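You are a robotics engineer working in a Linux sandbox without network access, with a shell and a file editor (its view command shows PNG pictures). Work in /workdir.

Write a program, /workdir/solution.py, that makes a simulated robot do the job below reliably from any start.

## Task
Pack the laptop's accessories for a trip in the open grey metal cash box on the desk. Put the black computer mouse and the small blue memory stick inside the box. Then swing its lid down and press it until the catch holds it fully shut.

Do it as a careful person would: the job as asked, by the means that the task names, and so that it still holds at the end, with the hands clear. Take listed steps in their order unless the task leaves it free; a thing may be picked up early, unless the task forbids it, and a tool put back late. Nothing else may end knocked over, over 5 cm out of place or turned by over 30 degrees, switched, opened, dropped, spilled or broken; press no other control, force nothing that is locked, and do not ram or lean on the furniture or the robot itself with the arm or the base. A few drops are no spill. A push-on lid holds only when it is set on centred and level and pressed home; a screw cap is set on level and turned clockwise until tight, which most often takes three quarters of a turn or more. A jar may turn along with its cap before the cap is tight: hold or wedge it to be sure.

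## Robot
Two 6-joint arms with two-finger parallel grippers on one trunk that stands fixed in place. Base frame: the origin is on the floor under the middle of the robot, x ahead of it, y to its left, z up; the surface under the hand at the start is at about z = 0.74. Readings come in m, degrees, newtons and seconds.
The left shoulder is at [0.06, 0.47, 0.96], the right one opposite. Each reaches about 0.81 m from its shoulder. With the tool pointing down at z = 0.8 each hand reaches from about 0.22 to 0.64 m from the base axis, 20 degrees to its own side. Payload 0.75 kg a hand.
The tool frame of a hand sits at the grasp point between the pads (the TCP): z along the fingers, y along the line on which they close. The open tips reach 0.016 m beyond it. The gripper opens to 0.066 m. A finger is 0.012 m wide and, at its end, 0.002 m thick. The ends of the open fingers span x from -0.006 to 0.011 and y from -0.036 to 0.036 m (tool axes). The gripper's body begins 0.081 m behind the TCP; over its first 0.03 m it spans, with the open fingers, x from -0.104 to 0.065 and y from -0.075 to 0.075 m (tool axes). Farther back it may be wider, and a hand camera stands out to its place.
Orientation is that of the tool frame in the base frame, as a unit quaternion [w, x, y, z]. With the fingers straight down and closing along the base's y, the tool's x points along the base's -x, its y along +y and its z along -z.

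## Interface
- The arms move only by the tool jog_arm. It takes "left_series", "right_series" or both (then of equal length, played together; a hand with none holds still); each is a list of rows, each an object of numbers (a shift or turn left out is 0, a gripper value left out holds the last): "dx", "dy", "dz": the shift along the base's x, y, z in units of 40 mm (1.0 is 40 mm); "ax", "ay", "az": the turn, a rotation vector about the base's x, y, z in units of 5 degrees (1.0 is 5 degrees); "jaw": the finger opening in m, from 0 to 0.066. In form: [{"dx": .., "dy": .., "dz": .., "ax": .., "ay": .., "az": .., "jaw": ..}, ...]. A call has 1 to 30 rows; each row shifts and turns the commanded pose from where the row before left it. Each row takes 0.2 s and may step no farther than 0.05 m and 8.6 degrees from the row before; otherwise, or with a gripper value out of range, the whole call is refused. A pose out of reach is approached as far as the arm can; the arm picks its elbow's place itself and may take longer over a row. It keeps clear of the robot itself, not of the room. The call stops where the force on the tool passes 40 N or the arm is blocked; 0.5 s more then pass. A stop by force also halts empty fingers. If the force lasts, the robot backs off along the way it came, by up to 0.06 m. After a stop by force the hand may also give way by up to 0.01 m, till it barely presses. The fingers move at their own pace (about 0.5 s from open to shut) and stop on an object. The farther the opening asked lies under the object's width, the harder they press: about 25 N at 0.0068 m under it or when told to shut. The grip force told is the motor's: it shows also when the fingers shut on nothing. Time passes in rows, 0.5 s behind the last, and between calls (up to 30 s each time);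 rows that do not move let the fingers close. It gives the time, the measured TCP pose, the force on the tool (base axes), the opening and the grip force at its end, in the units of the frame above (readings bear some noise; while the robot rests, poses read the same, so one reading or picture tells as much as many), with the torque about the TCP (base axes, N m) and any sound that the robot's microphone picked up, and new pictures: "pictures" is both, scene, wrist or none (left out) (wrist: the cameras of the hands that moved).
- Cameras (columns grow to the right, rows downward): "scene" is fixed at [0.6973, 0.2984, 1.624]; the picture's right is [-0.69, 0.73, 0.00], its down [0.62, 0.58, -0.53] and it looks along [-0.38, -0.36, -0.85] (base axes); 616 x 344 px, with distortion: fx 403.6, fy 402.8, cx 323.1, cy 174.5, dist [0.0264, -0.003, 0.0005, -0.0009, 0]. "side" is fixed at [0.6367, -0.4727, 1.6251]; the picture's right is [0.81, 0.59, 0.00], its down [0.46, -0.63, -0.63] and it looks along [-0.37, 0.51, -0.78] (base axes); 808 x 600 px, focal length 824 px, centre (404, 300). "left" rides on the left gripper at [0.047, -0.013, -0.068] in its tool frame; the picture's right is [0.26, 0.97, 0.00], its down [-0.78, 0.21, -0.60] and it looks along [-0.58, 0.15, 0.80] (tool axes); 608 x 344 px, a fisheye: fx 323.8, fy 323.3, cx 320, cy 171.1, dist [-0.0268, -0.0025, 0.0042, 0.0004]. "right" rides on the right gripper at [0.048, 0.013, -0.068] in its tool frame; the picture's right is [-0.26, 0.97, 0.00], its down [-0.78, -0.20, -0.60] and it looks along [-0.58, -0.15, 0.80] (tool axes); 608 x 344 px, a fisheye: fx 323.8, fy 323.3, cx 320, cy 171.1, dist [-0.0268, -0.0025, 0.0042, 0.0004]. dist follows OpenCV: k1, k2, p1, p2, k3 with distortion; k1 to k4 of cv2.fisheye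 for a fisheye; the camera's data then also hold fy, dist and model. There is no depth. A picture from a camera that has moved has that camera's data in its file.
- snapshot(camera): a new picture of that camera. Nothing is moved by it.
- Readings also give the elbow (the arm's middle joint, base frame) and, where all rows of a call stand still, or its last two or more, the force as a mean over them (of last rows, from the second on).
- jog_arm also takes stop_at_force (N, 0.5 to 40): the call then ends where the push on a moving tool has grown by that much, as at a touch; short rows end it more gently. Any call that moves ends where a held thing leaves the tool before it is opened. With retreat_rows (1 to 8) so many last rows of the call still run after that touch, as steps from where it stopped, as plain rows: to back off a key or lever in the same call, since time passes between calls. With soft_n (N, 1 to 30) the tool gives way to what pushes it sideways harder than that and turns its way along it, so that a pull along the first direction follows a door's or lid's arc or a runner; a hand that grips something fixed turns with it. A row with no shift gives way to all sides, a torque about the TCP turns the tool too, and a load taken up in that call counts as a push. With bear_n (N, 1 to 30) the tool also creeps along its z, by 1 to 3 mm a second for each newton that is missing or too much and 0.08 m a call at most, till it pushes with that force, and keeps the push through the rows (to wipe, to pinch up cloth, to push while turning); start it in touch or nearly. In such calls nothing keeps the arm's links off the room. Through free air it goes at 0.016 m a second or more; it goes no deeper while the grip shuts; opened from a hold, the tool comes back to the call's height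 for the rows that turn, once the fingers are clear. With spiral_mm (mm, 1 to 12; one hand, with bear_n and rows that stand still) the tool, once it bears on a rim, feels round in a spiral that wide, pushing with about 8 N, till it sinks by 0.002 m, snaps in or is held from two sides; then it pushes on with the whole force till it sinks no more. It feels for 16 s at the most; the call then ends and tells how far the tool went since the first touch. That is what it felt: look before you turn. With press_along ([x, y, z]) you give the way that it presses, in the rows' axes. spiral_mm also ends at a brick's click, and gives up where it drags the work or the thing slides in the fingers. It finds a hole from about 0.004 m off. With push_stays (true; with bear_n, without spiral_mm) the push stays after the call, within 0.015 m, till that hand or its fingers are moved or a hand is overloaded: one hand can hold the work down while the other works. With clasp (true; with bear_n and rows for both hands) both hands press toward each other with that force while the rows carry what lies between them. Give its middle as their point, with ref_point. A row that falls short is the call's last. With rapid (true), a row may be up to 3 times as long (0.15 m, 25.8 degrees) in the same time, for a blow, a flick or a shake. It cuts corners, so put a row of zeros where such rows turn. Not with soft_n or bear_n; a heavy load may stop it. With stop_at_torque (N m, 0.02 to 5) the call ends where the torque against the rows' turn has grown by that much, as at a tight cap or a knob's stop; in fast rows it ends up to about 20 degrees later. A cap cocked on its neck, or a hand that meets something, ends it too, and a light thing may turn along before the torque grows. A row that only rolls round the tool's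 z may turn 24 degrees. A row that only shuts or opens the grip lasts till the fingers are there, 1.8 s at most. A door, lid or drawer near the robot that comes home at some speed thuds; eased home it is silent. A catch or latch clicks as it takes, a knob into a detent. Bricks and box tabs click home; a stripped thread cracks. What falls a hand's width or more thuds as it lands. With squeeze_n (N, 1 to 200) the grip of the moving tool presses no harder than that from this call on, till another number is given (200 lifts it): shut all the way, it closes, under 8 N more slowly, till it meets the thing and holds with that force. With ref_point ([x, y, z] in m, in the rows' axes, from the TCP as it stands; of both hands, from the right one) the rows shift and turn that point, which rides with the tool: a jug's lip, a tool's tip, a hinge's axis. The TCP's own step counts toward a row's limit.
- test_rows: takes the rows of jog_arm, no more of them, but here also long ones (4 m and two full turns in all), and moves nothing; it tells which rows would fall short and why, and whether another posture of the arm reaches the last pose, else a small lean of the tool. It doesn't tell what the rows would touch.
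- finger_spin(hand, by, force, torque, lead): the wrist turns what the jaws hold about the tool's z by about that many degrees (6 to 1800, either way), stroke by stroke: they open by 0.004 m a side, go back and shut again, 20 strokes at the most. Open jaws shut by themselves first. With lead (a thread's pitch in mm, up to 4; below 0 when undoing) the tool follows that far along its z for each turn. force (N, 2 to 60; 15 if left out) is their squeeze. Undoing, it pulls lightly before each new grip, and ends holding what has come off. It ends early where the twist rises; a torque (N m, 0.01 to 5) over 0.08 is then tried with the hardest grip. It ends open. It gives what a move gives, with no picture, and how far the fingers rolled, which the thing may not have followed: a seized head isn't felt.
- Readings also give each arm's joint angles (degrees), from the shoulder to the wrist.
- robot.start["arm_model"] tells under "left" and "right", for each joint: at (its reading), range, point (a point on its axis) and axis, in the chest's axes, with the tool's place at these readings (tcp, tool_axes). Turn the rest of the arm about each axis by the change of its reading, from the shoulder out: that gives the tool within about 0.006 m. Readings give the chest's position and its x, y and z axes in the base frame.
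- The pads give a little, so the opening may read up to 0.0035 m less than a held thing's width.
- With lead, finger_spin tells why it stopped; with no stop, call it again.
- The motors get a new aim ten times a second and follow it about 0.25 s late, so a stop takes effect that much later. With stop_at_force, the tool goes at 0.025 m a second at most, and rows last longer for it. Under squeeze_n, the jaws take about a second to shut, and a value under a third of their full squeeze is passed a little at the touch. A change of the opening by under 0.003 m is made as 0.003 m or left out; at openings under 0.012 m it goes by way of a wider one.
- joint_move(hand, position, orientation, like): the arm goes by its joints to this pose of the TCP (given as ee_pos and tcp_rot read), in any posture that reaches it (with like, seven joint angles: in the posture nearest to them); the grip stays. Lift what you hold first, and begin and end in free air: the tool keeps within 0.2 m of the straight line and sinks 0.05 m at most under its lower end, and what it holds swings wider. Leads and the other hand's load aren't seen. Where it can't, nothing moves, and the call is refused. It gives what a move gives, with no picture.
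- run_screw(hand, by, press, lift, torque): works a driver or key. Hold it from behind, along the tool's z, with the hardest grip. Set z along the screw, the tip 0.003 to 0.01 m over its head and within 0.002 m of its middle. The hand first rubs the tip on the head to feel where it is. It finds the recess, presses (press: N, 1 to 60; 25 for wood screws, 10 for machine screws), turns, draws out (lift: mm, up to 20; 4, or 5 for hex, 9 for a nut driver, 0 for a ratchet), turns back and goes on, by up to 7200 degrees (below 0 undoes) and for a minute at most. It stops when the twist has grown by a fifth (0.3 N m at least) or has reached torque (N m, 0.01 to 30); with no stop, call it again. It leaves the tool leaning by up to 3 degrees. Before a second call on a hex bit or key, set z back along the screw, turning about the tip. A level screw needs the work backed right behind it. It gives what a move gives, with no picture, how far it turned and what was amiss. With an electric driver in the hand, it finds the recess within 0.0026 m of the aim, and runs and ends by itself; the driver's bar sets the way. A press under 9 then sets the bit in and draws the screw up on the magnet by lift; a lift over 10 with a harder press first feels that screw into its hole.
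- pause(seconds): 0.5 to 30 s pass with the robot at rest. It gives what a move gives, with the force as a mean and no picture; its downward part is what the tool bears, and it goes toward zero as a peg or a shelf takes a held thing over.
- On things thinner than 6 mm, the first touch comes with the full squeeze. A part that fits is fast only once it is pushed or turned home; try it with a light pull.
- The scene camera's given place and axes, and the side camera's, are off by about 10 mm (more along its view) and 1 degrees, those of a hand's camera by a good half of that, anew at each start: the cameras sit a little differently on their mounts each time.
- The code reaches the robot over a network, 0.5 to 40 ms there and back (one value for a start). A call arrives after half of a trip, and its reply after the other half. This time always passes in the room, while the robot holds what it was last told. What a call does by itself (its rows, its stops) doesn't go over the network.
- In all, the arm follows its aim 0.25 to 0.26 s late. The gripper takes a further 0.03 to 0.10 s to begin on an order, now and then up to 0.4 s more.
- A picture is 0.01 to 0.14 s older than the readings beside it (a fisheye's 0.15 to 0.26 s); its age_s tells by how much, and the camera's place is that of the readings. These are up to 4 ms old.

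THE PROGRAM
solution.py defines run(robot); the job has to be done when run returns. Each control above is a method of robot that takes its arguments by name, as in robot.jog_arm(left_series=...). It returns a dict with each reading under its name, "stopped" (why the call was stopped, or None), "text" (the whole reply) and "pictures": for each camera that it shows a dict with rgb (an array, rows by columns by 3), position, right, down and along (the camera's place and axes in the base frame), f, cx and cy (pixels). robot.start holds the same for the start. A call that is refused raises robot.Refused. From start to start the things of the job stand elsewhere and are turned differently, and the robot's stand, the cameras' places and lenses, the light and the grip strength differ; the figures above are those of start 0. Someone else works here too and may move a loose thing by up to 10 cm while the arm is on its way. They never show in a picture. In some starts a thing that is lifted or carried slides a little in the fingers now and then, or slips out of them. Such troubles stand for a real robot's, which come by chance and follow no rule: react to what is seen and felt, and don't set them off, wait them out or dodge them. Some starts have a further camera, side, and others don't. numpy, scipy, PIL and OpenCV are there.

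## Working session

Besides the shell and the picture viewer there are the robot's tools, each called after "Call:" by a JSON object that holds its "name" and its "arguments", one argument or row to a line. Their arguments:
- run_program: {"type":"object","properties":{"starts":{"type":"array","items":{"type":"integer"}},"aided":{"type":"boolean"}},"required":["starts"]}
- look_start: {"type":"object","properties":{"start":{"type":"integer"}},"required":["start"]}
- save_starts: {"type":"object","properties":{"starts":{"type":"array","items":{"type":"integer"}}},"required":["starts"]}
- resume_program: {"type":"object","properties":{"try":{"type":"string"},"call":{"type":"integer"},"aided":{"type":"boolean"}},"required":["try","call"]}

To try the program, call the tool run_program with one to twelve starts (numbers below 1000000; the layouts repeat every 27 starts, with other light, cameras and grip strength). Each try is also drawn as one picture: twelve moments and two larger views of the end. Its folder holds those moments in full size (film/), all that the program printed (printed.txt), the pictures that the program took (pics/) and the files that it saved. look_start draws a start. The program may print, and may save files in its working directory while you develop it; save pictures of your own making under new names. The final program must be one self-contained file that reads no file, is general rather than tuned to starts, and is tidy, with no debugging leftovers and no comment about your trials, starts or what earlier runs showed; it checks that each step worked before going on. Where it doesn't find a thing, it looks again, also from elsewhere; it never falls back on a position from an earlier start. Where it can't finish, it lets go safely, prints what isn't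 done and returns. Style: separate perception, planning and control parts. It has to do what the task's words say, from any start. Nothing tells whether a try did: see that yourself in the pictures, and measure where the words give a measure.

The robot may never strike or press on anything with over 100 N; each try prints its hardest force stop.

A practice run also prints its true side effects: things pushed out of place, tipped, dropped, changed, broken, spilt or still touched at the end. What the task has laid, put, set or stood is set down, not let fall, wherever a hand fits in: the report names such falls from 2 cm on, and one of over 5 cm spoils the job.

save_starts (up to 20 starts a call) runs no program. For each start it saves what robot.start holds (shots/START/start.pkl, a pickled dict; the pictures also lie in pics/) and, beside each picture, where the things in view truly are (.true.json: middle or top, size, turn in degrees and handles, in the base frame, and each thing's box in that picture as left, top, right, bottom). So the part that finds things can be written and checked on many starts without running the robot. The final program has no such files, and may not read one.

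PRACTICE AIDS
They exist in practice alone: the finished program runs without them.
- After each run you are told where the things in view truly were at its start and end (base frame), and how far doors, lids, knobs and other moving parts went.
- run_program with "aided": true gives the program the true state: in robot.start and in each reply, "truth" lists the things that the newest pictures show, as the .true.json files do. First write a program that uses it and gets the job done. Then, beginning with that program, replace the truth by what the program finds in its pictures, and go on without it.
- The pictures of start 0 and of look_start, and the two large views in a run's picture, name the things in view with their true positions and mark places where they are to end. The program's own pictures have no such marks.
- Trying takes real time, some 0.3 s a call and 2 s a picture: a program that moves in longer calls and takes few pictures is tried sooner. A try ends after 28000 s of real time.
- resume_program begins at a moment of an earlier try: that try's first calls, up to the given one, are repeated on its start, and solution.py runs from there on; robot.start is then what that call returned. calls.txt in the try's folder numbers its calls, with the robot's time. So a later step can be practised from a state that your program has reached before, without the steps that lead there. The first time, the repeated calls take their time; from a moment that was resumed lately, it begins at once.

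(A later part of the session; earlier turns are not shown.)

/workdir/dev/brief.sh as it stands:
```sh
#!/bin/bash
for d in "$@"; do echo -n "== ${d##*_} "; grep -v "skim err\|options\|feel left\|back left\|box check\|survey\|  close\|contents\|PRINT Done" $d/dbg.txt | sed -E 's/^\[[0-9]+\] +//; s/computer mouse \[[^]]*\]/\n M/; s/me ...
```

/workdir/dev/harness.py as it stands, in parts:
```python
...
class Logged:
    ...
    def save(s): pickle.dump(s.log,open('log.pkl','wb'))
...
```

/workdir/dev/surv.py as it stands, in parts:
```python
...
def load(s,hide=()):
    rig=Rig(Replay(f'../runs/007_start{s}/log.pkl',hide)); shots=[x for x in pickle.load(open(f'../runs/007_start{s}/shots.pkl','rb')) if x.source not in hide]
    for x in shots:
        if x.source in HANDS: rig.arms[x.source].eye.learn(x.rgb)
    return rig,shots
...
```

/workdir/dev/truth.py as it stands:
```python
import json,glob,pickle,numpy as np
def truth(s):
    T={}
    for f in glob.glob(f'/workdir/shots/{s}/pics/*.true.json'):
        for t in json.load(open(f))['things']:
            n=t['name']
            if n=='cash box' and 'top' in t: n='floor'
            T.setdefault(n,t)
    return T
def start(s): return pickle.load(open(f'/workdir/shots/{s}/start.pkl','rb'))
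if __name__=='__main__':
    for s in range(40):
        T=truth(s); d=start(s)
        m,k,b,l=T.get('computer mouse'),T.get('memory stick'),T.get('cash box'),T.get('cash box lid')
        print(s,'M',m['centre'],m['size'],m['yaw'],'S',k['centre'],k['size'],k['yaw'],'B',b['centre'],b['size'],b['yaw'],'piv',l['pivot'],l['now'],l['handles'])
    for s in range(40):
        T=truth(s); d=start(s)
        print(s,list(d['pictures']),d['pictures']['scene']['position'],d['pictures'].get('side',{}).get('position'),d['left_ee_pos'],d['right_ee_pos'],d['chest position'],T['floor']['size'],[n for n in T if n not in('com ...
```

Call:
{"name": "run_program", "arguments": {
  "starts": [143,157,159,155,160,140]
}}

```text
start 143: the program ran to its end; ended at 300 s after 214 calls; force stops 0; side effects: none; picture: runs/019_start143/film.png
truly, at the start (base frame, m): computer mouse middle [0.534, 0.136, 0.757], turned -5.0 degrees; cash box top [0.42, -0.107, 0.744], turned 77.0 degrees; memory stick middle [0.272, 0.21, 0.744], turned -130.0 degrees; cash box lid middle [0.293, -0.078, 0.874], turned to 105.0 degrees (shut 0.0, open 105.0); cash box middle [0.42, -0.107, 0.766], turned 77.0 degrees; laptop enter key middle [0.457, 0.242, 0.757], slid to -0.0 (shut 0.0, open 0.001); laptop period key middle [0.434, 0.288, 0.757], slid to -0.0 (shut 0.0, open 0.001); laptop semicolon key middle [0.457, 0.277, 0.757], slid to -0.0 (shut 0.0, open 0.001); laptop comma key middle [0.434, 0.311, 0.757], slid to -0.0 (shut 0.0, open 0.001); laptop l key middle [0.457, 0.299, 0.757], slid to -0.0 (shut 0.0, open 0.001); laptop delete key middle [0.502, 0.238, 0.757], slid to -0.0 (shut 0.0, open 0.001); laptop p key middle [0.479, 0.277, 0.757], slid to -0.0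 (shut 0.0, open 0.001); laptop m key middle [0.434, 0.333, 0.757], slid to -0.0 (shut 0.0, open 0.001); laptop k key middle [0.457, 0.322, 0.757], slid to -0.0 (shut 0.0, open 0.001); laptop o key middle [0.479, 0.299, 0.757], slid to -0.0 (shut 0.0, open 0.001); laptop power button middle [0.532, 0.22, 0.757], slid to -0.0 (shut 0.0, open 0.001)
truly, at the end (base frame, m): computer mouse middle [0.444, -0.066, 0.761], turned -69.0 degrees; cash box top [0.42, -0.107, 0.744], turned 77.0 degrees; memory stick middle [0.427, -0.193, 0.748], turned 117.0 degrees; cash box lid middle [0.422, -0.107, 0.816], turned to -0.0 degrees (shut 0.0, open 105.0); report middle [0.553, 0.773, 0.937], turned -88.0 degrees; document envelope middle [0.541, 0.774, 0.895], turned -91.0 degrees; stuffed envelope middle [0.544, 0.785, 0.901], turned -87.0 degrees; tied cable hank middle [0.486, -0.726, 0.778], turned -29.0 degrees; report middle [0.554, 0.784, 0.885], turned -88.0 degrees; time book middle [0.553, 0.773, 0.875], turned -88.0 degrees; laptop shift key middle [0.434, 0.495, 0.757], slid to -0.0 (shut 0.0, open 0.001); tied cable hank middle [0.42, -0.835, 0.763], turned -30.0 degrees; tied cable hank middle [0.484, -0.722, 0.758], turned -34.0 degrees; laptop z key middle [0.434, 0.468, 0.757], slid to -0.0 (shut 0.0, open 0.001)
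truly, parts that move: cash box lid turns from 0 (shut) to 105 (open) degrees: 105 at the start, -0 to 105 on the way, -0 at the end; laptop enter key slides from 0 (shut) to 1 (open) mm: -0 at the start, -0 to -0 on the way, -0 at the end; laptop period key slides from 0 (shut) to 1 (open) mm: -0 at the start, -0 to -0 on the way, -0 at the end; laptop semicolon key slides from 0 (shut) to 1 (open) mm: -0 at the start, -0 to -0 on the way, -0 at the end; laptop comma key slides from 0 (shut) to 1 (open) mm: -0 at the start, -0 to -0 on the way, -0 at the end; laptop l key slides from 0 (shut) to 1 (open) mm: -0 at the start, -0 to -0 on the way, -0 at the end; laptop delete key slides from 0 (shut) to 1 (open) mm: -0 at the start, -0 to -0 on the way, -0 at the end; laptop p key slides from 0 (shut) to 1 (open) mm: -0 at the start, -0 to -0 on the way, -0 at the end
Done: the mouse and the memory stick are in the box and its lid is shut.

start 157: the program ran to its end; ended at 459 s after 358 calls; force stops 2, the hardest at 40 N; side effects: none; picture: runs/019_start157/film.png
truly, at the start (base frame, m): computer mouse middle [0.559, 0.126, 0.757], turned 158.0 degrees; cash box top [0.321, -0.072, 0.744], turned 4.0 degrees; memory stick middle [0.403, 0.128, 0.744], turned 114.0 degrees; cash box lid middle [0.312, 0.057, 0.874], turned to 105.0 degrees (shut 0.0, open 105.0); cash box middle [0.321, -0.072, 0.766], turned 4.0 degrees; laptop enter key middle [0.457, 0.242, 0.757], slid to -0.0 (shut 0.0, open 0.001); laptop period key middle [0.435, 0.288, 0.757], slid to -0.0 (shut 0.0, open 0.001); laptop semicolon key middle [0.457, 0.277, 0.757], slid to -0.0 (shut 0.0, open 0.001); laptop delete key middle [0.502, 0.238, 0.757], slid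 to -0.0 (shut 0.0, open 0.001); laptop comma key middle [0.435, 0.311, 0.757], slid to -0.0 (shut 0.0, open 0.001); laptop p key middle [0.48, 0.277, 0.757], slid to -0.0 (shut 0.0, open 0.001); laptop l key middle [0.457, 0.299, 0.757], slid to -0.0 (shut 0.0, open 0.001); laptop power button middle [0.532, 0.22, 0.757], slid to -0.0 (shut 0.0, open 0.001); laptop m key middle [0.435, 0.333, 0.757], slid to -0.0 (shut 0.0, open 0.001); laptop o key middle [0.48, 0.299, 0.757], slid to -0.0 (shut 0.0, open 0.001); laptop zero key middle [0.502, 0.277, 0.757], slid to -0.0 (shut 0.0, open 0.001)
truly, at the end (base frame, m): computer mouse middle [0.331, -0.061, 0.761], turned -174.0 degrees; cash box top [0.321, -0.072, 0.744], turned 4.0 degrees; memory stick middle [0.291, -0.1, 0.748], turned 139.0 degrees; cash box lid middle [0.321, -0.075, 0.816], turned to -0.0 degrees (shut 0.0, open 105.0); tied cable hank middle [0.486, -0.726, 0.778], turned -29.0 degrees; laptop shift key middle [0.435, 0.495, 0.757], slid to -0.0 (shut 0.0, open 0.001); tied cable hank middle [0.42, -0.835, 0.763], turned -30.0 degrees
truly, parts that move: cash box lid turns from 0 (shut) to 105 (open) degrees: 105 at the start, -0 to 105 on the way, -0 at the end; laptop enter key slides from 0 (shut) to 1 (open) mm: -0 at the start, -0 to -0 on the way, -0 at the end; laptop period key slides from 0 (shut) to 1 (open) mm: -0 at the start, -0 to -0 on the way, -0 at the end; laptop semicolon key slides from 0 (shut) to 1 (open) mm: -0 at the start, -0 to -0 on the way, -0 at the end; laptop delete key slides from 0 (shut) to 1 (open) mm: -0 at the start, -0 to -0 on the way, -0 at the end; laptop comma key slides from 0 (shut) to 1 (open) mm: -0 at the start, -0 to -0 on the way, -0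 at the end; laptop p key slides from 0 (shut) to 1 (open) mm: -0 at the start, -0 to -0 on the way, -0 at the end; laptop l key slides from 0 (shut) to 1 (open) mm: -0 at the start, -0 to -0 on the way, -0 at the end
Trying again: the left arm stopped in row 1 (left hand): the force on the tool passed its limit at 40 N (the readings are from after the stop).
Trying again: the left arm stopped in row 5 (left hand): the held thing left the tool.
Left for later: the left arm stopped in row 3 (left hand): the force on the tool passed its limit at 40 N (the readings are from after the stop).
Done: the mouse and the memory stick are in the box and its lid is shut.

start 159: the program ran to its end; ended at 282 s after 216 calls; force stops 0; side effects: none; picture: runs/019_start159/film.png
truly, at the start (base frame, m): computer mouse middle [0.428, 0.034, 0.757], turned -8.0 degrees; cash box top [0.422, -0.198, 0.744], turned -73.0 degrees; memory stick middle [0.259, 0.083, 0.744], turned 60.0 degrees; cash box lid middle [0.546, -0.16, 0.874], turned to 105.0 degrees (shut 0.0, open 105.0); cash box middle [0.422, -0.198, 0.766], turned -73.0 degrees; laptop enter key middle [0.507, 0.192, 0.757], slid to -0.0 (shut 0.0, open 0.001); laptop period key middle [0.484, 0.238, 0.757], slid to -0.0 (shut 0.0, open 0.001); laptop semicolon key middle [0.507, 0.227, 0.757], slid to -0.0 (shut 0.0, open 0.001); laptop comma key middle [0.484, 0.261, 0.757], slid to -0.0 (shut 0.0, open 0.001); laptop l key middle [0.507, 0.249, 0.757], slid to -0.0 (shut 0.0, open 0.001); laptop delete key middle [0.552, 0.188, 0.757], slid to -0.0 (shut 0.0, open 0.001); laptop p key middle [0.529, 0.227, 0.757], slid to -0.0 (shut 0.0, open 0.001); laptop m key middle [0.484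, 0.283, 0.757], slid to -0.0 (shut 0.0, open 0.001); laptop k key middle [0.507, 0.272, 0.757], slid to -0.0 (shut 0.0, open 0.001); laptop o key middle [0.529, 0.249, 0.757], slid to -0.0 (shut 0.0, open 0.001)
truly, at the end (base frame, m): computer mouse middle [0.438, -0.246, 0.761], turned 153.0 degrees; memory stick middle [0.396, -0.152, 0.748], turned 62.0 degrees; cash box lid middle [0.42, -0.199, 0.816], turned to -0.0 degrees (shut 0.0, open 105.0); document envelope middle [0.594, 0.721, 0.962], turned -89.0 degrees; stuffed envelope middle [0.605, 0.726, 0.967], turned -93.0 degrees; magazine middle [0.604, 0.722, 0.955], turned -89.0 degrees; agenda middle [0.602, 0.717, 0.947], turned -89.0 degrees; report middle [0.603, 0.723, 0.937], turned -88.0 degrees; document envelope middle [0.591, 0.724, 0.895], turned -91.0 degrees; stuffed envelope middle [0.594, 0.735, 0.901], turned -87.0 degrees
truly, parts that move: cash box lid turns from 0 (shut) to 105 (open) degrees: 105 at the start, -0 to 105 on the way, -0 at the end; laptop enter key slides from 0 (shut) to 1 (open) mm: -0 at the start, -0 to -0 on the way, -0 at the end; laptop period key slides from 0 (shut) to 1 (open) mm: -0 at the start, -0 to -0 on the way, -0 at the end; laptop semicolon key slides from 0 (shut) to 1 (open) mm: -0 at the start, -0 to -0 on the way, -0 at the end; laptop comma key slides from 0 (shut) to 1 (open) mm: -0 at the start, -0 to -0 on the way, -0 at the end; laptop l key slides from 0 (shut) to 1 (open) mm: -0 at the start, -0 to -0 on the way, -0 at the end; laptop delete key slides from 0 (shut) to 1 (open) mm: -0 at the start, -0 to -0 on the way, -0 at the end; laptop p key slides from 0 (shut) to 1 (open) mm: -0 at the start, -0 to -0 on the way, -0 at the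 end
Done: the mouse and the memory stick are in the box and its lid is shut.

start 155: the program ran to its end; ended at 265 s after 205 calls; force stops 0; side effects: none; picture: runs/019_start155/film.png
truly, at the start (base frame, m): computer mouse middle [0.496, 0.118, 0.757], turned -84.0 degrees; cash box top [0.419, -0.087, 0.744], turned -95.0 degrees; memory stick middle [0.282, -0.021, 0.744], turned -59.0 degrees; cash box lid middle [0.549, -0.099, 0.874], turned to 105.0 degrees (shut 0.0, open 105.0); cash box middle [0.419, -0.087, 0.766], turned -95.0 degrees; laptop enter key middle [0.457, 0.242, 0.757], slid to -0.0 (shut 0.0, open 0.001); laptop period key middle [0.434, 0.288, 0.757], slid to -0.0 (shut 0.0, open 0.001); laptop semicolon key middle [0.457, 0.277, 0.757], slid to -0.0 (shut 0.0, open 0.001); laptop delete key middle [0.502, 0.238, 0.757], slid to -0.0 (shut 0.0, open 0.001); laptop comma key middle [0.434, 0.311, 0.757], slid to -0.0 (shut 0.0, open 0.001); laptop p key middle [0.479, 0.277, 0.757], slid to -0.0 (shut 0.0, open 0.001); laptop l key middle [0.457, 0.299, 0.757], slid to -0.0 (shut 0.0, open 0.001); laptop power button middle [0.532, 0.22, 0.757], slid to -0.0 (shut 0.0, open 0.001); laptop m key middle [0.434, 0.333, 0.757], slid to -0.0 (shut 0.0, open 0.001); laptop o key middle [0.479, 0.299, 0.757], slid to -0.0 (shut 0.0, open 0.001); laptop zero key middle [0.502, 0.277, 0.757], slid to -0.0 (shut 0.0, open 0.001)
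truly, at the end (base frame, m): computer mouse middle [0.423, -0.038, 0.761], turned -91.0 degrees; cash box top [0.419, -0.087, 0.744], turned -95.0 degrees; memory stick middle [0.409, -0.139, 0.748], turned -49.0 degrees; cash box lid middle [0.417, -0.087, 0.816], turned to -0.0 degrees (shut 0.0, open 105.0); document envelope middle [0.544, 0.771, 0.962], turned -89.0 degrees; stuffed envelope middle [0.555, 0.776, 0.967], turned -93.0 degrees; agenda middle [0.552, 0.767, 0.947], turned -89.0 degrees; magazine middle [0.554, 0.772, 0.955], turned -89.0 degrees; report middle [0.553, 0.773, 0.937], turned -88.0 degrees; document envelope middle [0.541, 0.774, 0.895], turned -91.0 degrees; stuffed envelope middle [0.544, 0.785, 0.901], turned -87.0 degrees; report middle [0.554, 0.784, 0.885], turned -88.0 degrees; time book middle [0.553, 0.773, 0.875], turned -88.0 degrees; laptop shift key middle [0.434, 0.495, 0.757], slid to -0.0 (shut 0.0, open 0.001); tied cable hank middle [0.486, -0.726, 0.778], turned -29.0 degrees; tied cable hank middle [0.42, -0.835, 0.763], turned -30.0 degrees
truly, parts that move: cash box lid turns from 0 (shut) to 105 (open) degrees: 105 at the start, -0 to 105 on the way, -0 at the end; laptop enter key slides from 0 (shut) to 1 (open) mm: -0 at the start, -0 to -0 on the way, -0 at the end; laptop period key slides from 0 (shut) to 1 (open) mm: -0 at the start, -0 to -0 on the way, -0 at the end; laptop semicolon key slides from 0 (shut) to 1 (open) mm: -0 at the start, -0 to -0 on the way, -0 at the end; laptop delete key slides from 0 (shut) to 1 (open) mm: -0 at the start, -0 to -0 on the way, -0 at the end; laptop comma key slides from 0 (shut) to 1 (open) mm: -0 at the start, -0 to -0 on the way, -0 at the end; laptop p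 key slides from 0 (shut) to 1 (open) mm: -0 at the start, -0 to -0 on the way, -0 at the end; laptop l key slides from 0 (shut) to 1 (open) mm: -0 at the start, -0 to -0 on the way, -0 at the end
Done: the mouse and the memory stick are in the box and its lid is shut.

start 160: the program ran to its end; ended at 236 s after 172 calls; force stops 0; side effects: none; picture: runs/019_start160/film.png
truly, at the start (base frame, m): computer mouse middle [0.504, 0.161, 0.757], turned -106.0 degrees; cash box top [0.416, -0.079, 0.744], turned -91.0 degrees; memory stick middle [0.343, 0.201, 0.744], turned -38.0 degrees; cash box lid middle [0.546, -0.082, 0.874], turned to 105.0 degrees (shut 0.0, open 105.0); cash box middle [0.416, -0.079, 0.766], turned -91.0 degrees; laptop enter key middle [0.607, 0.292, 0.757], slid to -0.0 (shut 0.0, open 0.001); laptop period key middle [0.584, 0.338, 0.757], slid to -0.0 (shut 0.0, open 0.001)
truly, at the end (base frame, m): computer mouse middle [0.417, -0.034, 0.761], turned -47.0 degrees; cash box top [0.416, -0.079, 0.744], turned -91.0 degrees; memory stick middle [0.374, -0.091, 0.748], turned -20.0 degrees; cash box lid middle [0.414, -0.079, 0.816], turned to -0.0 degrees (shut 0.0, open 105.0)
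truly, parts that move: cash box lid turns from 0 (shut) to 105 (open) degrees: 105 at the start, -0 to 105 on the way, -0 at the end; laptop enter key slides from 0 (shut) to 1 (open) mm: -0 at the start, -0 to -0 on the way, -0 at the end; laptop period key slides from 0 (shut) to 1 (open) mm: -0 at the start, -0 to -0 on the way, -0 at the end; laptop semicolon key slides from 0 (shut) to 1 (open) mm: -0 at the start, -0 to -0 on the way, -0 at the end; laptop delete key slides from 0 (shut) to 1 (open) mm: -0 at the start, -0 to -0 on the way, -0 at the end; laptop comma key slides from 0 (shut) to 1 (open) mm: -0 at the start, -0 to -0 on the way, -0 at the end; laptop p key slides from 0 (shut) to 1 (open) mm: -0 at the start, -0 to -0 on the way, -0 at the end; laptop l key slides from 0 (shut) to 1 (open) mm: -0 at the start, -0 to -0 on the way, -0 at the end
Trying again: the fingers got no firm grip on the memory stick.
Done: the mouse and the memory stick are in the box and its lid is shut.

start 140: the program ran to its end; ended at 352 s after 256 calls; force stops 0; side effects: none; picture: runs/019_start140/film.png
truly, at the start (base frame, m): computer mouse middle [0.525, 0.114, 0.757], turned -78.0 degrees; cash box top [0.361, -0.122, 0.744], turned -55.0 degrees; memory stick middle [0.248, 0.178, 0.744], turned 128.0 degrees; cash box lid middle [0.468, -0.047, 0.874], turned to 105.0 degrees (shut 0.0, open 105.0); cash box middle [0.361, -0.122, 0.766], turned -55.0 degrees; laptop enter key middle [0.457, 0.242, 0.757], slid to -0.0 (shut 0.0, open 0.001); laptop period key middle [0.434, 0.288, 0.757], slid to -0.0 (shut 0.0, open 0.001); laptop semicolon key middle [0.457, 0.277, 0.757], slid to -0.0 (shut 0.0, open 0.001); laptop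 delete key middle [0.502, 0.238, 0.757], slid to -0.0 (shut 0.0, open 0.001); laptop comma key middle [0.434, 0.311, 0.757], slid to -0.0 (shut 0.0, open 0.001); laptop p key middle [0.479, 0.277, 0.757], slid to -0.0 (shut 0.0, open 0.001); laptop l key middle [0.457, 0.299, 0.757], slid to -0.0 (shut 0.0, open 0.001); laptop power button middle [0.532, 0.22, 0.757], slid to -0.0 (shut 0.0, open 0.001); laptop o key middle [0.479, 0.299, 0.757], slid to -0.0 (shut 0.0, open 0.001); laptop zero key middle [0.502, 0.277, 0.757], slid to -0.0 (shut 0.0, open 0.001); laptop m key middle [0.434, 0.333, 0.757], slid to -0.0 (shut 0.0, open 0.001)
truly, at the end (base frame, m): computer mouse middle [0.347, -0.066, 0.761], turned 143.0 degrees; cash box top [0.361, -0.122, 0.744], turned -55.0 degrees; memory stick middle [0.38, -0.166, 0.748], turned 175.0 degrees; cash box lid middle [0.359, -0.123, 0.816], turned to -0.0 degrees (shut 0.0, open 105.0); document envelope middle [0.544, 0.771, 0.962], turned -89.0 degrees; stuffed envelope middle [0.555, 0.776, 0.967], turned -93.0 degrees; agenda middle [0.552, 0.767, 0.947], turned -89.0 degrees; magazine middle [0.554, 0.772, 0.955], turned -89.0 degrees; report middle [0.553, 0.773, 0.937], turned -88.0 degrees; document envelope middle [0.541, 0.774, 0.895], turned -91.0 degrees; stuffed envelope middle [0.544, 0.785, 0.901], turned -87.0 degrees; report middle [0.554, 0.784, 0.885], turned -88.0 degrees; time book middle [0.553, 0.773, 0.875], turned -88.0 degrees; laptop shift key middle [0.434, 0.495, 0.757], slid to -0.0 (shut 0.0, open 0.001); tied cable hank middle [0.486, -0.726, 0.778], turned -29.0 degrees; tied cable hank middle [0.42, -0.835, 0.763], turned -30.0 degrees
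truly, parts that move: cash box lid turns from 0 (shut) to 105 (open) degrees: 105 at the start, -0 to 105 on the way, -0 at the end; laptop enter key slides from 0 (shut) to 1 (open) mm: -0 at the start, -0 to -0 on the way, -0 at the end; laptop period key slides from 0 (shut) to 1 (open) mm: -0 at the start, -0 to -0 on the way, -0 at the end; laptop semicolon key slides from 0 (shut) to 1 (open) mm: -0 at the start, -0 to -0 on the way, -0 at the end; laptop delete key slides from 0 (shut) to 1 (open) mm: -0 at the start, -0 to -0 on the way, -0 at the end; laptop comma key slides from 0 (shut) to 1 (open) mm: -0 at the start, -0 to -0 on the way, -0 at the end; laptop p key slides from 0 (shut) to 1 (open) mm: -0 at the start, -0 to -0 on the way, -0 at the end; laptop l key slides from 0 (shut) to 1 (open) mm: -0 at the start, -0 to -0 on the way, -0 at the end
Done: the mouse and the memory stick are in the box and its lid is shut.
```

```bash
cd /workdir; dev/brief.sh runs/019*; echo; grep -v "skim err\|feel left" runs/019_start157/dbg.txt | cut -c1-220
```

```text
== start140 
 M left [0. 0.] 102;touch short -0.4;grip 0.0588;lift 11 0.0588;lift 79 0.0588;to relay;rests short 1.3 0.0588;
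 M left [16. 0.] 455;touch short -1.5;grip 0.0588;lift 11 0.0588;lift 68 0.0588;to in box;rests short 4.4 0.058;
 S left [8. 9.] 307;touch short -0.9;grip 0.0171;lift 12 0.0171;lift 67 0.0171;to relay;rests short 0.8 0.0168;
 S right [0. 0.] 41;touch short 2.7;grip 0.0171;lift 13 0.0168;lift 79 0.0168;to in box;rests short 5.9 0.0168;
 swing left;swung 1 [ 1. -3. 18.];press right;pressed 0 8.8 [ 1.4 0.9 21.9];lid [([0.59, 0.73, 0.78]), ([0.31, 0.31, 0.32])];

== start143 
 M left [24. 0.] 175;touch short 0.4;grip 0.0588;lift 11 0.0588;lift 77 0.0588;to in box;rests short 3.0 0.0588;
 S left [-8. 0.] 230;touch short 0.7;grip 0.0168;lift 14 0.0168;lift 69 0.0168;to relay;rests short 6.6 0.0168;
 S right [-32. 9.] 400;touch short 3.8;grip 0.0174;lift 7 0.0171;lift 80 0.0171;to in box;rests short 2.3 0.0168;search 0 [(([ 0.448, -0.068]), np.float64(0.78)), (([ 0.443, -0.062]), np.float64(0.69)), (([ 0.441, -0.078]), np.float64(0.67))];search 0 [(([ 0.429, -0.191]), np.float64(0.67)), (([ 0.41, -0.39]), np.float64(0.81)),
 swing right;swung 1 [3. 2. 0.];press right;pressed 1 7.3 [-0.3 -0.9 23.4];lid [([0.68, 0.64, 0.69]), ([0.37, 0.33, 0.37])];

== start155 
 M left [-16. 0.] 277;
 M left [24. 9.] 460;touch short -2.1;slide [-0.08 0.035 0.013 0. ];
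 M left [24. 0.] 462;touch short -1.5;grip 0.0589;lift 11 0.0589;lift 68 0.0589;to in box;rests short -0.7 0.0589;
 S right [8. 0.] 120;touch short -1.3;grip 0.0167;lift 12 0.0167;lift 69 0.0167;to in box;rests short -0.5 0.0167;search 0 [(([ 0.427, -0.033]), np.float64(0.75)), (([ 0.427, -0.033]), np.float64(0.69))];search 0 [(([ 0.415, -0.143]), np.float64(0.67)), (([ 0.417, -0.14 ]), np.float64(0.67)), (([ 0.414, -0.152]), np.float64(0.64
 swing right;swung 1 [ 2. 1. 10.];press right;pressed 1 6.3 [ 0.3 3.3 20.3];lid [([0.59, 0.69, 0.64]), ([0.35, 0.29, 0.31])];

== start157 
 M left [-8. -9.] 337;touch short 0.0;slide [-0.01 -0.028 -0.282 0. ];
 M left [-8. 0.] 328;touch short 1.6;grip 0.0589;lift 9 0.0589;PRINT Trying again: the left arm stopped in row 1 (left hand): the force on the tool passed its limit at 40 N (the readings are from after the stop).;rests short 1.8 0.0589;search 0 [(([0.539, 0.092]), np.float64(1.0)), (([0.544, 0.091]), np.float64(0.96)), (([0.543,
 M left [-8. 0.] 328;touch short 1.4;grip 0.0589;lift 15 0.0589;PRINT Trying again: the left arm stopped in row 5 (left hand): the held thing left the tool.;PRINT Left for later: the left arm stopped in row 3 (left hand): the force on the tool passed its limit at 40 N (the readings are from after the stop).;
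 S left [24. 0.] 114;touch short 1.1;grip 0.0166;lift 9 0.0166;lift 75 0.0166;to relay;rests short 6.1 0.0166;
 S left [-16. -9.] 220;touch short 4.3;grip 0.017;lift 7 0.017;lift 76 0.017;to in box;rests short 1.7 0.0166;search 0 [(([0.533, 0.067]), np.float64(0.94)), (([0.538, 0.073]), np.float64(1.0)), (([0.536, 0.073]), np.float64(1.0))];
 M left [-8. 9.] 336;touch short 2.1;slide [0.006 0.028 0.413 0. ];
 M left [-16. 0.] 359;touch short -0.7;grip 0.0589;lift 13 0.0589;lift 68 0.0589;to in box;rests short 8.3 0.0589;
 swing left;swung 1 [-3. -2. -1.];press right;pressed 0 6.0 [ -6. -10. 24.6];lid [([0.6 , 0.71, 0.62]), ([0.41, 0.38])];

== start159 
 M left [8. 0.] 172;touch short -1.2;grip 0.059;lift 11 0.059;lift 79 0.059;to relay;rests short -3.4 0.059;
 M right [-8. 0.] 61;touch short -0.8;grip 0.059;lift 16 0.059;lift 78 0.059;to in box;rests short 0.3 0.059;
 S right [-8. -9.] 61;touch short -1.0;grip 0.0175;lift 8 0.0173;lift 78 0.0173;to in box;rests short -2.0 0.0172;search 0 [(([ 0.404, -0.142]), np.float64(0.96)), (([ 0.405, -0.138]), np.float64(0.69)), (([ 0.406, -0.151]), np.float64(0.69))];
 swing right;swung 1 [ 2. 2. 12.];press right;pressed 1 6.7 [ 1.1 -0.2 22.5];lid [([0.69, 0.62, 0.77]), ([0.36, 0.38])];

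== start160 
 M left [-16. 0.] 254;touch short 3.4;grip 0.0589;lift 10 0.0589;lift 68 0.0589;to in box;rests short 2.4 0.0589;
 S left [24. -9.] 321;touch short 1.9;grip 0.0;PRINT Trying again: the fingers got no firm grip on the memory stick.;search 0 [(([0.389, 0.151]), np.float64(0.92)), (([0.394, 0.145]), np.float64(0.69))];
 S left [-16. 9.] 320;touch short 2.5;grip 0.017;lift 11 0.017;lift 67 0.017;to in box;rests short 1.9 0.017;search 0 [(([ 0.38 , -0.093]), np.float64(0.67)), (([ 0.385, -0.085]), np.float64(0.69)), (([ 0.385, -0.099]), np.float64(0.67))];
 swing right;swung 1 [ 1. 3. 10.];press right;pressed 1 6.5 [-3.5 -1.9 20. ];lid [([0.63, 0.7 , 0.67]), ([0.31, 0.36, 0.35])];


[19] survey [ 0.322 -0.073  0.067] {'laptop': array([0.437, 0.363, 4.709]), 'mug': array([0.686, 0.133, 0.06 ]), 'phone stand': array([ 0.654, -0.026,  4.708]), 'computer mouse': array([0.561, 0.123, 2.746, 0.   ]), 'mem
[19]   options 12.3
[19] computer mouse [0.561 0.123 2.746 0.   ] left [-8. -9.] 337
[23]   close [-0.6  5.4  0.8  0. ] support 1.00
[26]   close [-2.3  4.5 -1.4  0. ] support 1.00
[28]   close [-2.3 -0.7 -0.6  0. ] support 1.00
[45]   touch short 0.0
[46]  slide [-0.01  -0.028 -0.282  0.   ]
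[56]   close [ 0.8 -7.6  7.6  0. ] support 1.00
[56]   options 4.3
[56] computer mouse [0.546 0.097 5.717 0.   ] left [-8.  0.] 328
[60]   close [ 2.  -3.9  1.9  0. ] support 1.00
[63]   close [-2.8  2.3 -1.1  0. ] support 1.00
[66]   close [-1.   1.2 -0.7  0. ] support 1.00
[80]   touch short 1.6
[82]   grip 0.0589
[86]   lift 9 0.0589
[88] PRINT Trying again: the left arm stopped in row 1 (left hand): the force on the tool passed its limit at 40 N (the readings are from after the stop).
[101]   rests short 1.8 0.0589
[109]   search 0 [(array([0.539, 0.092]), np.float64(1.0)), (array([0.544, 0.091]), np.float64(0.96)), (array([0.543, 0.091]), np.float64(0.94))]
[109]   options 6.2
[109] computer mouse [0.543 0.091 2.582 0.   ] left [-8.  0.] 328
[112]   close [-0.2  6.2  1.8  0. ] support 1.00
[116]   close [ 4.6 -1.2 -1.6  0. ] support 1.00
[118]   close [-1.9  0.3 -0.6  0. ] support 1.00
[128]   touch short 1.4
[130]   grip 0.0589
[133]   lift 15 0.0589
[134] PRINT Trying again: the left arm stopped in row 5 (left hand): the held thing left the tool.
[137] PRINT Left for later: the left arm stopped in row 3 (left hand): the force on the tool passed its limit at 40 N (the readings are from after the stop).
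[137]   options 4.2
[137] memory stick [0.402 0.132 1.982 0.   ] left [24.  0.] 114
[141]   close [4.5 3.8 2.  0. ] support 1.00
[144]   close [-0.1  1.4  0.   0. ] support 1.00
[146]   close [ 0.4 -0.2  0.2  0. ] support 1.00
[155]   touch short 1.1
[157]   grip 0.0166
[159]   lift 9 0.0166
[161]   lift 75 0.0166
[161]  to [0.27  0.155 0.698 0.   ] relay
[168]   box check (array([-0.5, -0.7, -0.1]), array([0.64, 0.74]))
[178]   rests short 6.1 0.0166
[182]   close [ 0.6  1.6 -0.3  0. ] support 1.00
[182]   options 3.7
[182] memory stick [0.271 0.157 0.694 0.   ] left [-16.  -9.] 220
[187]   close [-0.7 -6.  -0.   0. ] support 1.00
[190]   close [-2.5  6.2  0.2  0. ] support 1.00
[192]   close [ 0.7 -0.6 -0.2  0. ] support 1.00
[198]   touch short 4.3
[200]   grip 0.017
[201]   lift 7 0.017
[203]   lift 76 0.017
[203]  to [ 2.930e-01 -8.900e-02  5.564e+00  4.000e-03] in box
[208]   box check (array([-0.7, -0.7, -0.3]), array([0.61, 0.7 ]))
[220]   rests short 1.7 0.0166
[224]   close [ 0.7 -1.8  1.6  0. ] support 1.00
[230]   box check (array([ 0.4,  0.6, -0.1]), array([0.63, 0.58, 0.69]))
[230]   contents computer mouse None
[234]   search 0 [(array([0.533, 0.067]), np.float64(0.94)), (array([0.538, 0.073]), np.float64(1.0)), (array([0.536, 0.073]), np.float64(1.0))]
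[234]   contents memory stick [ 0.289 -0.098  2.425  0.   ]
[234]   options 17.2
[234] computer mouse [0.537 0.072 2.721 0.   ] left [-8.  9.] 336
[240]   close [3.1 3.  0.2 0. ] support 1.00
[244]   close [1.  0.7 0.1 0. ] support 1.00
[246]   close [-1.5  0.7  0.2  0. ] support 1.00
[254]   touch short 2.1
[255]  slide [0.006 0.028 0.413 0.   ]
[266]   close [ 0.  17.8 -0.9  0. ] support 1.00
[266]   options 13.5
[266] computer mouse [0.545 0.123 6.267 0.   ] left [-16.   0.] 359
[271]   close [-5.4  5.4  1.   0. ] support 0.97
[275]   close [ 2.  -1.  -0.2  0. ] support 1.00
[277]   close [-0.7 -0.3 -0.2  0. ] support 1.00
[287]   touch short -0.7
[289]   grip 0.0589
[293]   lift 13 0.0589
[294]   lift 68 0.0589
[294]  to [ 0.336 -0.062  0.067  0.004] in box
[299]   box check (array([-0.4,  0.1, -0.5]), array([0.59, 0.66]))
[310]   rests short 8.3 0.0589
[314]   close [-1.2  9.8  4.1  0. ] support 0.98
[320]   box check (array([-0.6, -0.1, -0. ]), array([0.58, 0.61, 0.68]))
[320]   contents computer mouse [ 0.33  -0.062  0.103  0.   ]
[320]   contents memory stick [ 0.285 -0.098  2.429  0.   ]
[322] plan_swing left [0.309 0.13  0.948] [-0.   -0.41 -0.91]
[326]   box check (array([-0.5, -1.1, -0. ]), array([0.54, 0.74]))
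[330]   swung 1 [-3. -2. -1.]
[332] plan_press right [ 0.328 -0.132  0.881] [ 0.  0. -1.]
[337]   box check (array([-0.5, -1.7,  0. ]), array([0.7 , 0.64]))
[350]   pressed 0 6.0 [ -6.  -10.   24.6]
[356]   lid [array([0.6 , 0.71, 0.62]), array([0.41, 0.38])]
[356] PRINT Done: the mouse and the memory stick are in the box and its lid is shut.
```

View /workdir/runs/019_start157/film.png

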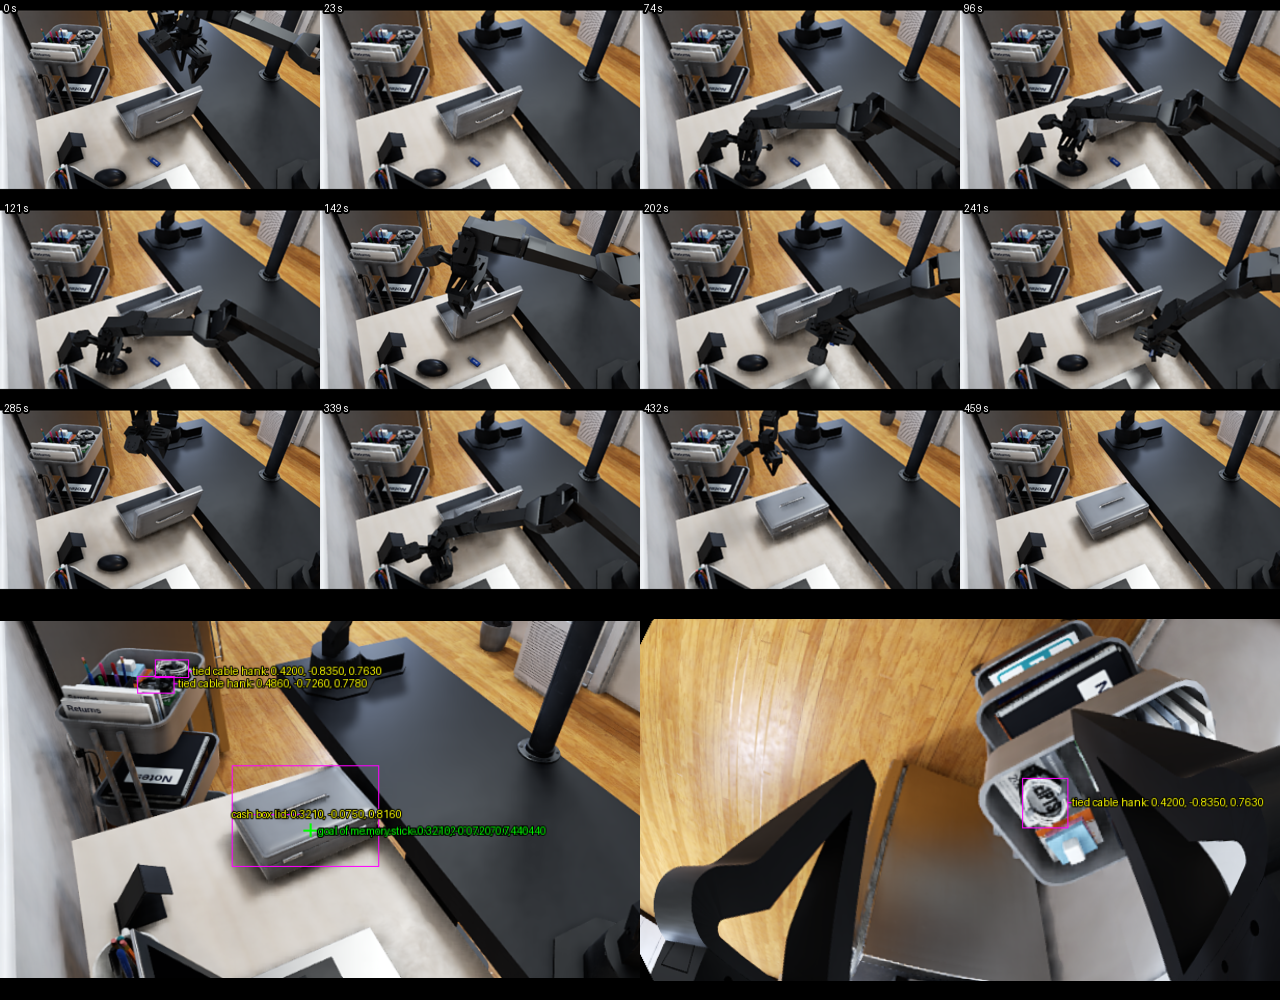

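```bash
cd /workdir; cat dev/calls.py; python dev/calls.py runs/019_start157 78 102 | cut -c1-260; echo; python dev/calls.py runs/019_start157 128 139 | cut -c1-260
```

```text
import sys,pickle,numpy as np
log=pickle.load(open(sys.argv[1]+'/log.pkl','rb'))
for i in range(int(sys.argv[2]),int(sys.argv[3])+1):
    n,k,r=log[i]
    if n!='jog_arm': print(i,k.get('camera')); continue
    h='left' if 'left_series' in k else 'right'
    rows=k[h+'_series']; d=np.sum([[x.get(c,0) for c in('dx','dy','dz')] for x in rows],0)*40
    print(i,h[0],len(rows),d.round(),(np.array(r[h+'_ee_pos'])*1e3).round(1),r[h+'_gripper_width'],r[h+'_grasp_force'],r[h+'_ft_force'],np.round(np.array(r[h+'_joint angles'])[[0,1,3,4,5,6]]).astype(int),rows[0].get('jaw',''),(r['stopped'] or '')[:60],r.get('heard') or '')
78 l 1 [ 0.  0. -3.] [545.5  96.2 758.6] 0.0656 0.0 [15.4, -12.3, 6.4] [37 66 39  2 69  2]   
79 l 1 [-0.  0. -3.] [545.6  96.1 758.5] 0.0656 0.0 [19.2, -14.4, 9.7] [37 65 39  2 68  2]   
80 l 1 [-0.  0. -3.] [545.6  96.1 758.6] 0.0656 0.0 [-1.0, 1.1, 10.0] [37 65 39  2 68  2]   
81 l 1 [-1.  1.  8.] [545.3  96.4 758.6] 0.0656 0.1 [26.2, -19.5, 4.6] [37 65 40  2 68  3]   
82 l 2 [0. 0. 0.] [544.   95.  758.5] 0.0589 33.2 [-2.4, 1.0, 2.3] [37 65 40  2 68  3] 0.0  
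83 l 2 [ 0.  0. 13.] [541.9  98.1 758.7] 0.0589 33.2 [10.4, -8.6, -1.9] [37 65 40  2 69  3]   
84 l 2 [ 2. -3. 12.] [539.8  99.7 763. ] 0.0589 33.2 [-12.5, 9.3, -5.8] [37 65 38  2 71  3]   
85 l 1 [ 4. -4.  9.] [541.4  98.4 763.5] 0.0589 33.4 [1.4, -1.0, -6.9] [37 65 38  2 71  3]   
86 l 1 [ 2. -3.  8.] [543.5  96.8 767.9] 0.0589 32.8 [4.3, -3.1, -8.1] [37 65 38  2 71  3]   
87 l 5 [ 0. -2. 59.] [548.1  90.7 826.9] 0.0589 33.0 [-0.9, 1.5, -10.4] [37 62 32  2 79  4]   
88 l 1 [-4.  4.  6.] [547.3  91.2 842. ] 0.0589 32.3 [-26.6, 19.8, -1.8] [37 60 33  2 79  4]  stopped in row 1 (left hand): the force on the tool passed i 
89 l 1 [-2.  4. -9.] [542.9  94.3 826.1] 0.0589 33.1 [17.7, -12.9, 0.9] [37 60 36  2 77  4]   
90 l 1 [ 1.  2. -9.] [544.4  95.6 822.1] 0.0589 32.9 [13.0, -11.2, 2.7] [37 60 37  2 76  3]   
91 l 1 [ 0.  1. -9.] [546.9  95.5 819.7] 0.0589 33.0 [7.1, -6.4, 4.4] [37 60 37  2 75  3]   
92 l 1 [-1.  1. -9.] [545.9  96.1 814.6] 0.0589 33.1 [2.9, -1.7, 3.9] [37 60 38  2 74  3]   
93 l 1 [-1.  0. -9.] [544.9  97.1 804.8] 0.0589 33.0 [3.3, -3.1, 4.3] [37 61 38  2 73  3]   
94 l 1 [-0. -0. -9.] [543.5  98.  792.4] 0.0589 32.4 [-19.8, 14.1, 2.0] [37 62 39  2 73  3]   
95 l 1 [ 1. -1. -9.] [543.4  98.  781.8] 0.0589 33.1 [-25.8, 19.0, 2.4] [37 64 38  2 73  3]   
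96 l 1 [ 1. -1. -9.] [545.7  97.2 774.3] 0.0589 33.0 [-17.5, 12.9, 3.6] [37 64 38  2 71  3]   
97 l 1 [-1. -0. -9.] [547.5  95.6 768.4] 0.0589 32.8 [0.9, -0.8, 3.8] [37 65 38  2 70  3]   
98 l 1 [-2.  1. -4.] [544.7  97.8 759.1] 0.0589 33.2 [11.4, -8.9, 3.3] [37 65 40  2 68  3]   
99 l 1 [ 0. -1. -3.] [544.7  97.3 759.1] 0.0589 33.3 [-27.7, 20.6, 4.3] [37 65 40  2 69  3]   
100 l 1 [ 0. -1. -3.] [544.4  97.2 758.9] 0.0589 32.8 [-8.7, 7.3, 6.6] [37 65 40  2 69  3]   
101 l 1 [ 0. -0. -3.] [545.3  96.2 758.7] 0.0589 33.5 [-26.1, 19.4, 8.8] [37 65 39  2 69  3]   
102 l 1 [ 0.  0. 10.] [544.3  96.9 758.8] 0.0589 32.7 [-19.5, 14.0, 2.1] [37 65 39  2 69  3]   

128 l 1 [-1. -0. -3.] [548.5  95.2 758.6] 0.0659 0.1 [0.6, 0.2, 10.3] [37 66 37  2 70  2]   
129 l 2 [-1.  1. 12.] [547.9  96.  758.6] 0.0659 0.0 [29.2, -22.7, 0.5] [37 66 38  2 69  3]   
130 l 2 [0. 0. 0.] [546.3  96.6 758.6] 0.0589 33.6 [13.0, -8.1, 2.2] [37 66 38  2 69  3] 0.0  
131 l 2 [-0. -0. 13.] [543.9  98.7 758.8] 0.0589 32.5 [10.4, -7.7, -4.3] [37 66 38  2 70  3]   
132 l 2 [ 2. -2. 12.] [541.4 100.7 760.6] 0.0589 33.1 [-7.1, 6.3, -6.1] [37 66 38  2 72  2]   
133 l 2 [ 4. -4. 11.] [547.7  95.8 774. ] 0.0589 33.0 [-9.0, 7.5, -6.1] [37 66 35  2 73  2]   
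134 l 5 [-1.  1. 54.] [548.1  96.4 823.8] 0.0 25.9 [-23.1, 16.5, -2.1] [37 63 32  2 79  3]  stopped in row 5 (left hand): the held thing left the tool;  
135 l 2 [-0. -0. 16.] [547.7  96.6 834.3] 0.0 25.8 [-19.4, 14.4, -3.4] [37 63 29  2 82  3]   
136 l 2 [0. 0. 0.] [548.1  96.7 835. ] 0.0659 0.0 [6.8, -4.9, 0.5] [37 63 29  2 82  3] 0.066  
137 l 17 [-124.   85.  242.] [551.6  94.5 842. ] 0.0659 0.0 [-27.4, 22.2, -1.0] [37 60 33  2 79  6]  stopped in row 3 (left hand): the force on the tool passed i 
138 l 2 [0. 0. 0.] [551.8  94.6 841.3] 0.0358 0.2 [-21.5, 17.2, -0.3] [37 61 32  2 79  6] 0.036  
139 l 30 [-167.   76.   -1.] [384.5 172.8 834.4] 0.0358 0.1 [13.0, -7.0, -4.2] [ 36  20 112  26  34 129]   
```

```bash
cd /workdir; cat > dev/forcestat.py <<'E'
import sys,pickle,glob,numpy as np
rows=[]
for d in sorted(glob.glob('/workdir/runs/01[0-9]*')+glob.glob('/workdir/runs/0[2-9][0-9]*')):
    try: log=pickle.load(open(d+'/log.pkl','rb'))
    except Exception as e: continue
    for n,k,r in log:
        if n!='jog_arm': continue
        h='left' if 'left_series' in k else 'right'
        F=np.array(r[h+'_ft_force']); q=r[h+'_joint angles']
        rows.append((q[3]-11.23,np.hypot(*F[:2]),np.linalg.norm(F),'passed its limit' in (r['stopped'] or '')))
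        if rows[-1][3]: print(d[-14:],round(rows[-1][0]),F)
a=np.array(rows,float); np.save('/workdir/dev/force.npy',a)
for lo in list(range(12,60,4))+[60,80,100]:
    hi=lo+4 if lo<60 else lo+20
    m=(a[:,0]>=lo)&(a[:,0]<hi)
    if m.any(): print(lo,m.sum(),np.percentile(a[m,1],[50,90,99,100]).round(0),int(a[m,3].sum()))
E
python dev/forcestat.py
```

```text
s/011_start103 22 [-7.   5.9 -0.7]
s/011_start103 23 [-24.7  19.7   0.2]
s/019_start157 21 [-26.6  19.8  -1.8]
s/019_start157 21 [-27.4  22.2  -1. ]
12 3 [24. 25. 25. 25.] 0
16 8 [16. 25. 26. 27.] 0
20 22 [28. 33. 35. 35.] 4
24 99 [22. 35. 36. 37.] 0
28 209 [16. 33. 37. 40.] 0
32 301 [15. 31. 36. 39.] 0
36 317 [16. 29. 34. 37.] 0
40 384 [18. 27. 33. 35.] 0
44 534 [16. 26. 30. 33.] 0
48 357 [17. 24. 29. 31.] 0
52 272 [16. 23. 26. 30.] 0
56 272 [13. 21. 24. 27.] 0
60 1250 [11. 19. 23. 27.] 0
80 1010 [ 8. 13. 19. 30.] 0
100 218 [ 4. 13. 19. 25.] 0
```

```bash
cd /workdir; cat dev/t10.py; cat dev/t7.py; cat dev/ed.py; cat dev/harness.py; cat dev/replay.py
```

```text
from t7 import *
s=int(sys.argv[1]); d=tdesk(s); th=STICK if len(sys.argv)>2 else MOUSE
if th is STICK: d.things[MOUSE]=np.r_[[float(x) for x in sys.argv[2:5]],.004]
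P=MovePlanner(M,d,th,[]); n=len(P.states)-len(P.outside); ims=[]
px=lambda p:np.int32(np.round(np.c_[(p[:,0]-.15)*750,(.4-p[:,1])*750]))
def draw(S,c,t):
    key={}; im=np.full((520,450,3),255,np.uint8)
    for x,v in zip(S,c): k=(round(x[0],4),round(x[1],4)); key[k]=min(key.get(k,1e9),v)
    for q,v in zip(px(np.array(list(key))),key.values()): cv2.circle(im,q.tolist(),5,cv2.applyColorMap(np.uint8([[min(v,6)/6*255]]),cv2.COLORMAP_JET)[0,0].tolist(),-1)
    for sh,sp in[(OPEN_BOX,d.box),*d.bystanders.items()]: cv2.polylines(im,[px(placed(sh.footprint,sp)[[0,1,3,2]])],True,(0,0,0))
    cv2.polylines(im,[px(placed(box_lid(LID_OPEN)(np.array([-.124,.124]),.168,.02),d.box))],True,(0,0,255),2)
    cv2.putText(im,t,(5,20),0,.6,(0,0,0)); ims.append(im)
for h in HANDS: draw(P.states,np.r_[(P.onward[h][:n]+P.lean_cost).min(1),(P._stations(h,P.outside,True)+P.lean_cost).min(1)],h)
draw(P.outside,P.slide_cost-P.SLIDE,'taking')
cv2.imwrite('../pics/log.png',np.hstack(ims))
from surv import *
from truth import start
class R: pass
r=R(); r.start=start(0); rig=Rig(r); M={h:a.model for h,a in rig.arms.items()}
EN={2:[.557,.242],22:[.457,.242],13:[.507,.342],16:[.507,.292]}
def tdesk(s):
    T=truth(s); d=Desk(); d.box=tspot(s); d.explored=True
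    e=None
    for ss in (s,s+27):
        if ss<40 and 'laptop enter key' in truth(ss): e=np.array(truth(ss)['laptop enter key']['centre'][:2])
    if e is None: e=np.array(EN.get(s,[.507,.292]))
    for sh,o in zip(BYSTANDERS,([-.022,.12],[.227,-.104],[.195,-.267])): d.bystanders[sh]=np.r_[e+o,-np.pi/2]
    for th in(MOUSE,STICK): d.things[th]=np.r_[T[th.name]['centre'][:2],T[th.name]['yaw']*DEG,0]; d.stood_on.append(d.things[th][:2])
    return d
if __name__=='__main__':
  for s in map(int,sys.argv[1:]) if len(sys.argv)>1 else range(27):
    d=tdesk(s); line=''; t0=time.time()
    for th in(MOUSE,STICK):
        line+=' | '+th.name[-5:]
        for k in range(4):
            P=MovePlanner(M,d,th,[]); g=P.best_move([])
            if not g: line+=' NONE'; break
            if g.slides: line+=' SLIDE %s(%d,%d) %s'%(g.hand[0],*np.round(LEANS[g.lean]/DEG),np.round((g.end-g.start)[:3]*[1e3,1e3,1/DEG]))
            else: line+=' %s(%d,%d) %.1f/%.1f h%.1f'%(g.hand[0],*np.round(LEANS[g.lean]/DEG),P._stations(g.hand,g.start[None],True)[0,g.lean],P._stations(g.hand,g.end[None],False)[0,g.lean],P._carrying_cost(g))
            d.things[th]=g.end
            if d.is_packed(th): break
    for f in(plan_swing,plan_press):
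        b=f(M,d); line+=' | '+('NONE' if b is None else '%s %d sl%d'%(b[0][0],np.arccos(-b[1][0].R[2,2])/DEG+.5,min(M[b[0]].slack(M[b[0]].joints(p)) for p in b[1])/DEG))
    print(s,line,'%.0fs'%(time.time()-t0),flush=True)
def edit(name,*pairs):
    p='/workdir/dev/parts/'+name; s=open(p).read()
    for a,b in pairs:
        if isinstance(a,tuple): i=s.index(a[0]); j=s.index(a[1],i) if a[1] else len(s); s=s[:i]+b+s[j:]
        else: assert a in s,a; s=s.replace(a,b)
    open(p,'w').write(s)
import pickle
class Logged:
    """Records all replies (dev only)."""
    def __init__(s,robot,hide=()):
        s._r=robot; s.Refused=robot.Refused; s.start=dict(robot.start)
        s.start['pictures']={k:v for k,v in robot.start['pictures'].items() if k not in hide}
        s.log=[('start',{},s.start)]
    def __getattr__(s,n):
        def call(**kw):
            r=getattr(s._r,n)(**kw); s.log.append((n,kw,r)); return r
        return call
    def save(s): pickle.dump(s.log,open('log.pkl','wb'))
class End(BaseException): pass
class Replay:
    class Refused(Exception): pass
    def __init__(s,path,hide=()):
        s.log=pickle.load(open(path,'rb')); s.start=dict(s.log[0][2]); s.i=0
        s.start['pictures']={k:v for k,v in s.start['pictures'].items() if k not in hide}
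    def __getattr__(s,n):
        def call(**kw):
            s.i+=1
            if s.i>=len(s.log): raise End()
            m,k,r=s.log[s.i]
            if m!=n or k.get('camera')!=kw.get('camera'): raise End(f'diverged at {s.i}')
            return r
        return call
import sys,sol
from harness import *
r=Replay(sys.argv[1]+'/log.pkl')
sol.DBG=lambda *a: print('[%d]'%r.i,*a)
try: sol.run(r)
except End as e: print('end',e)
```

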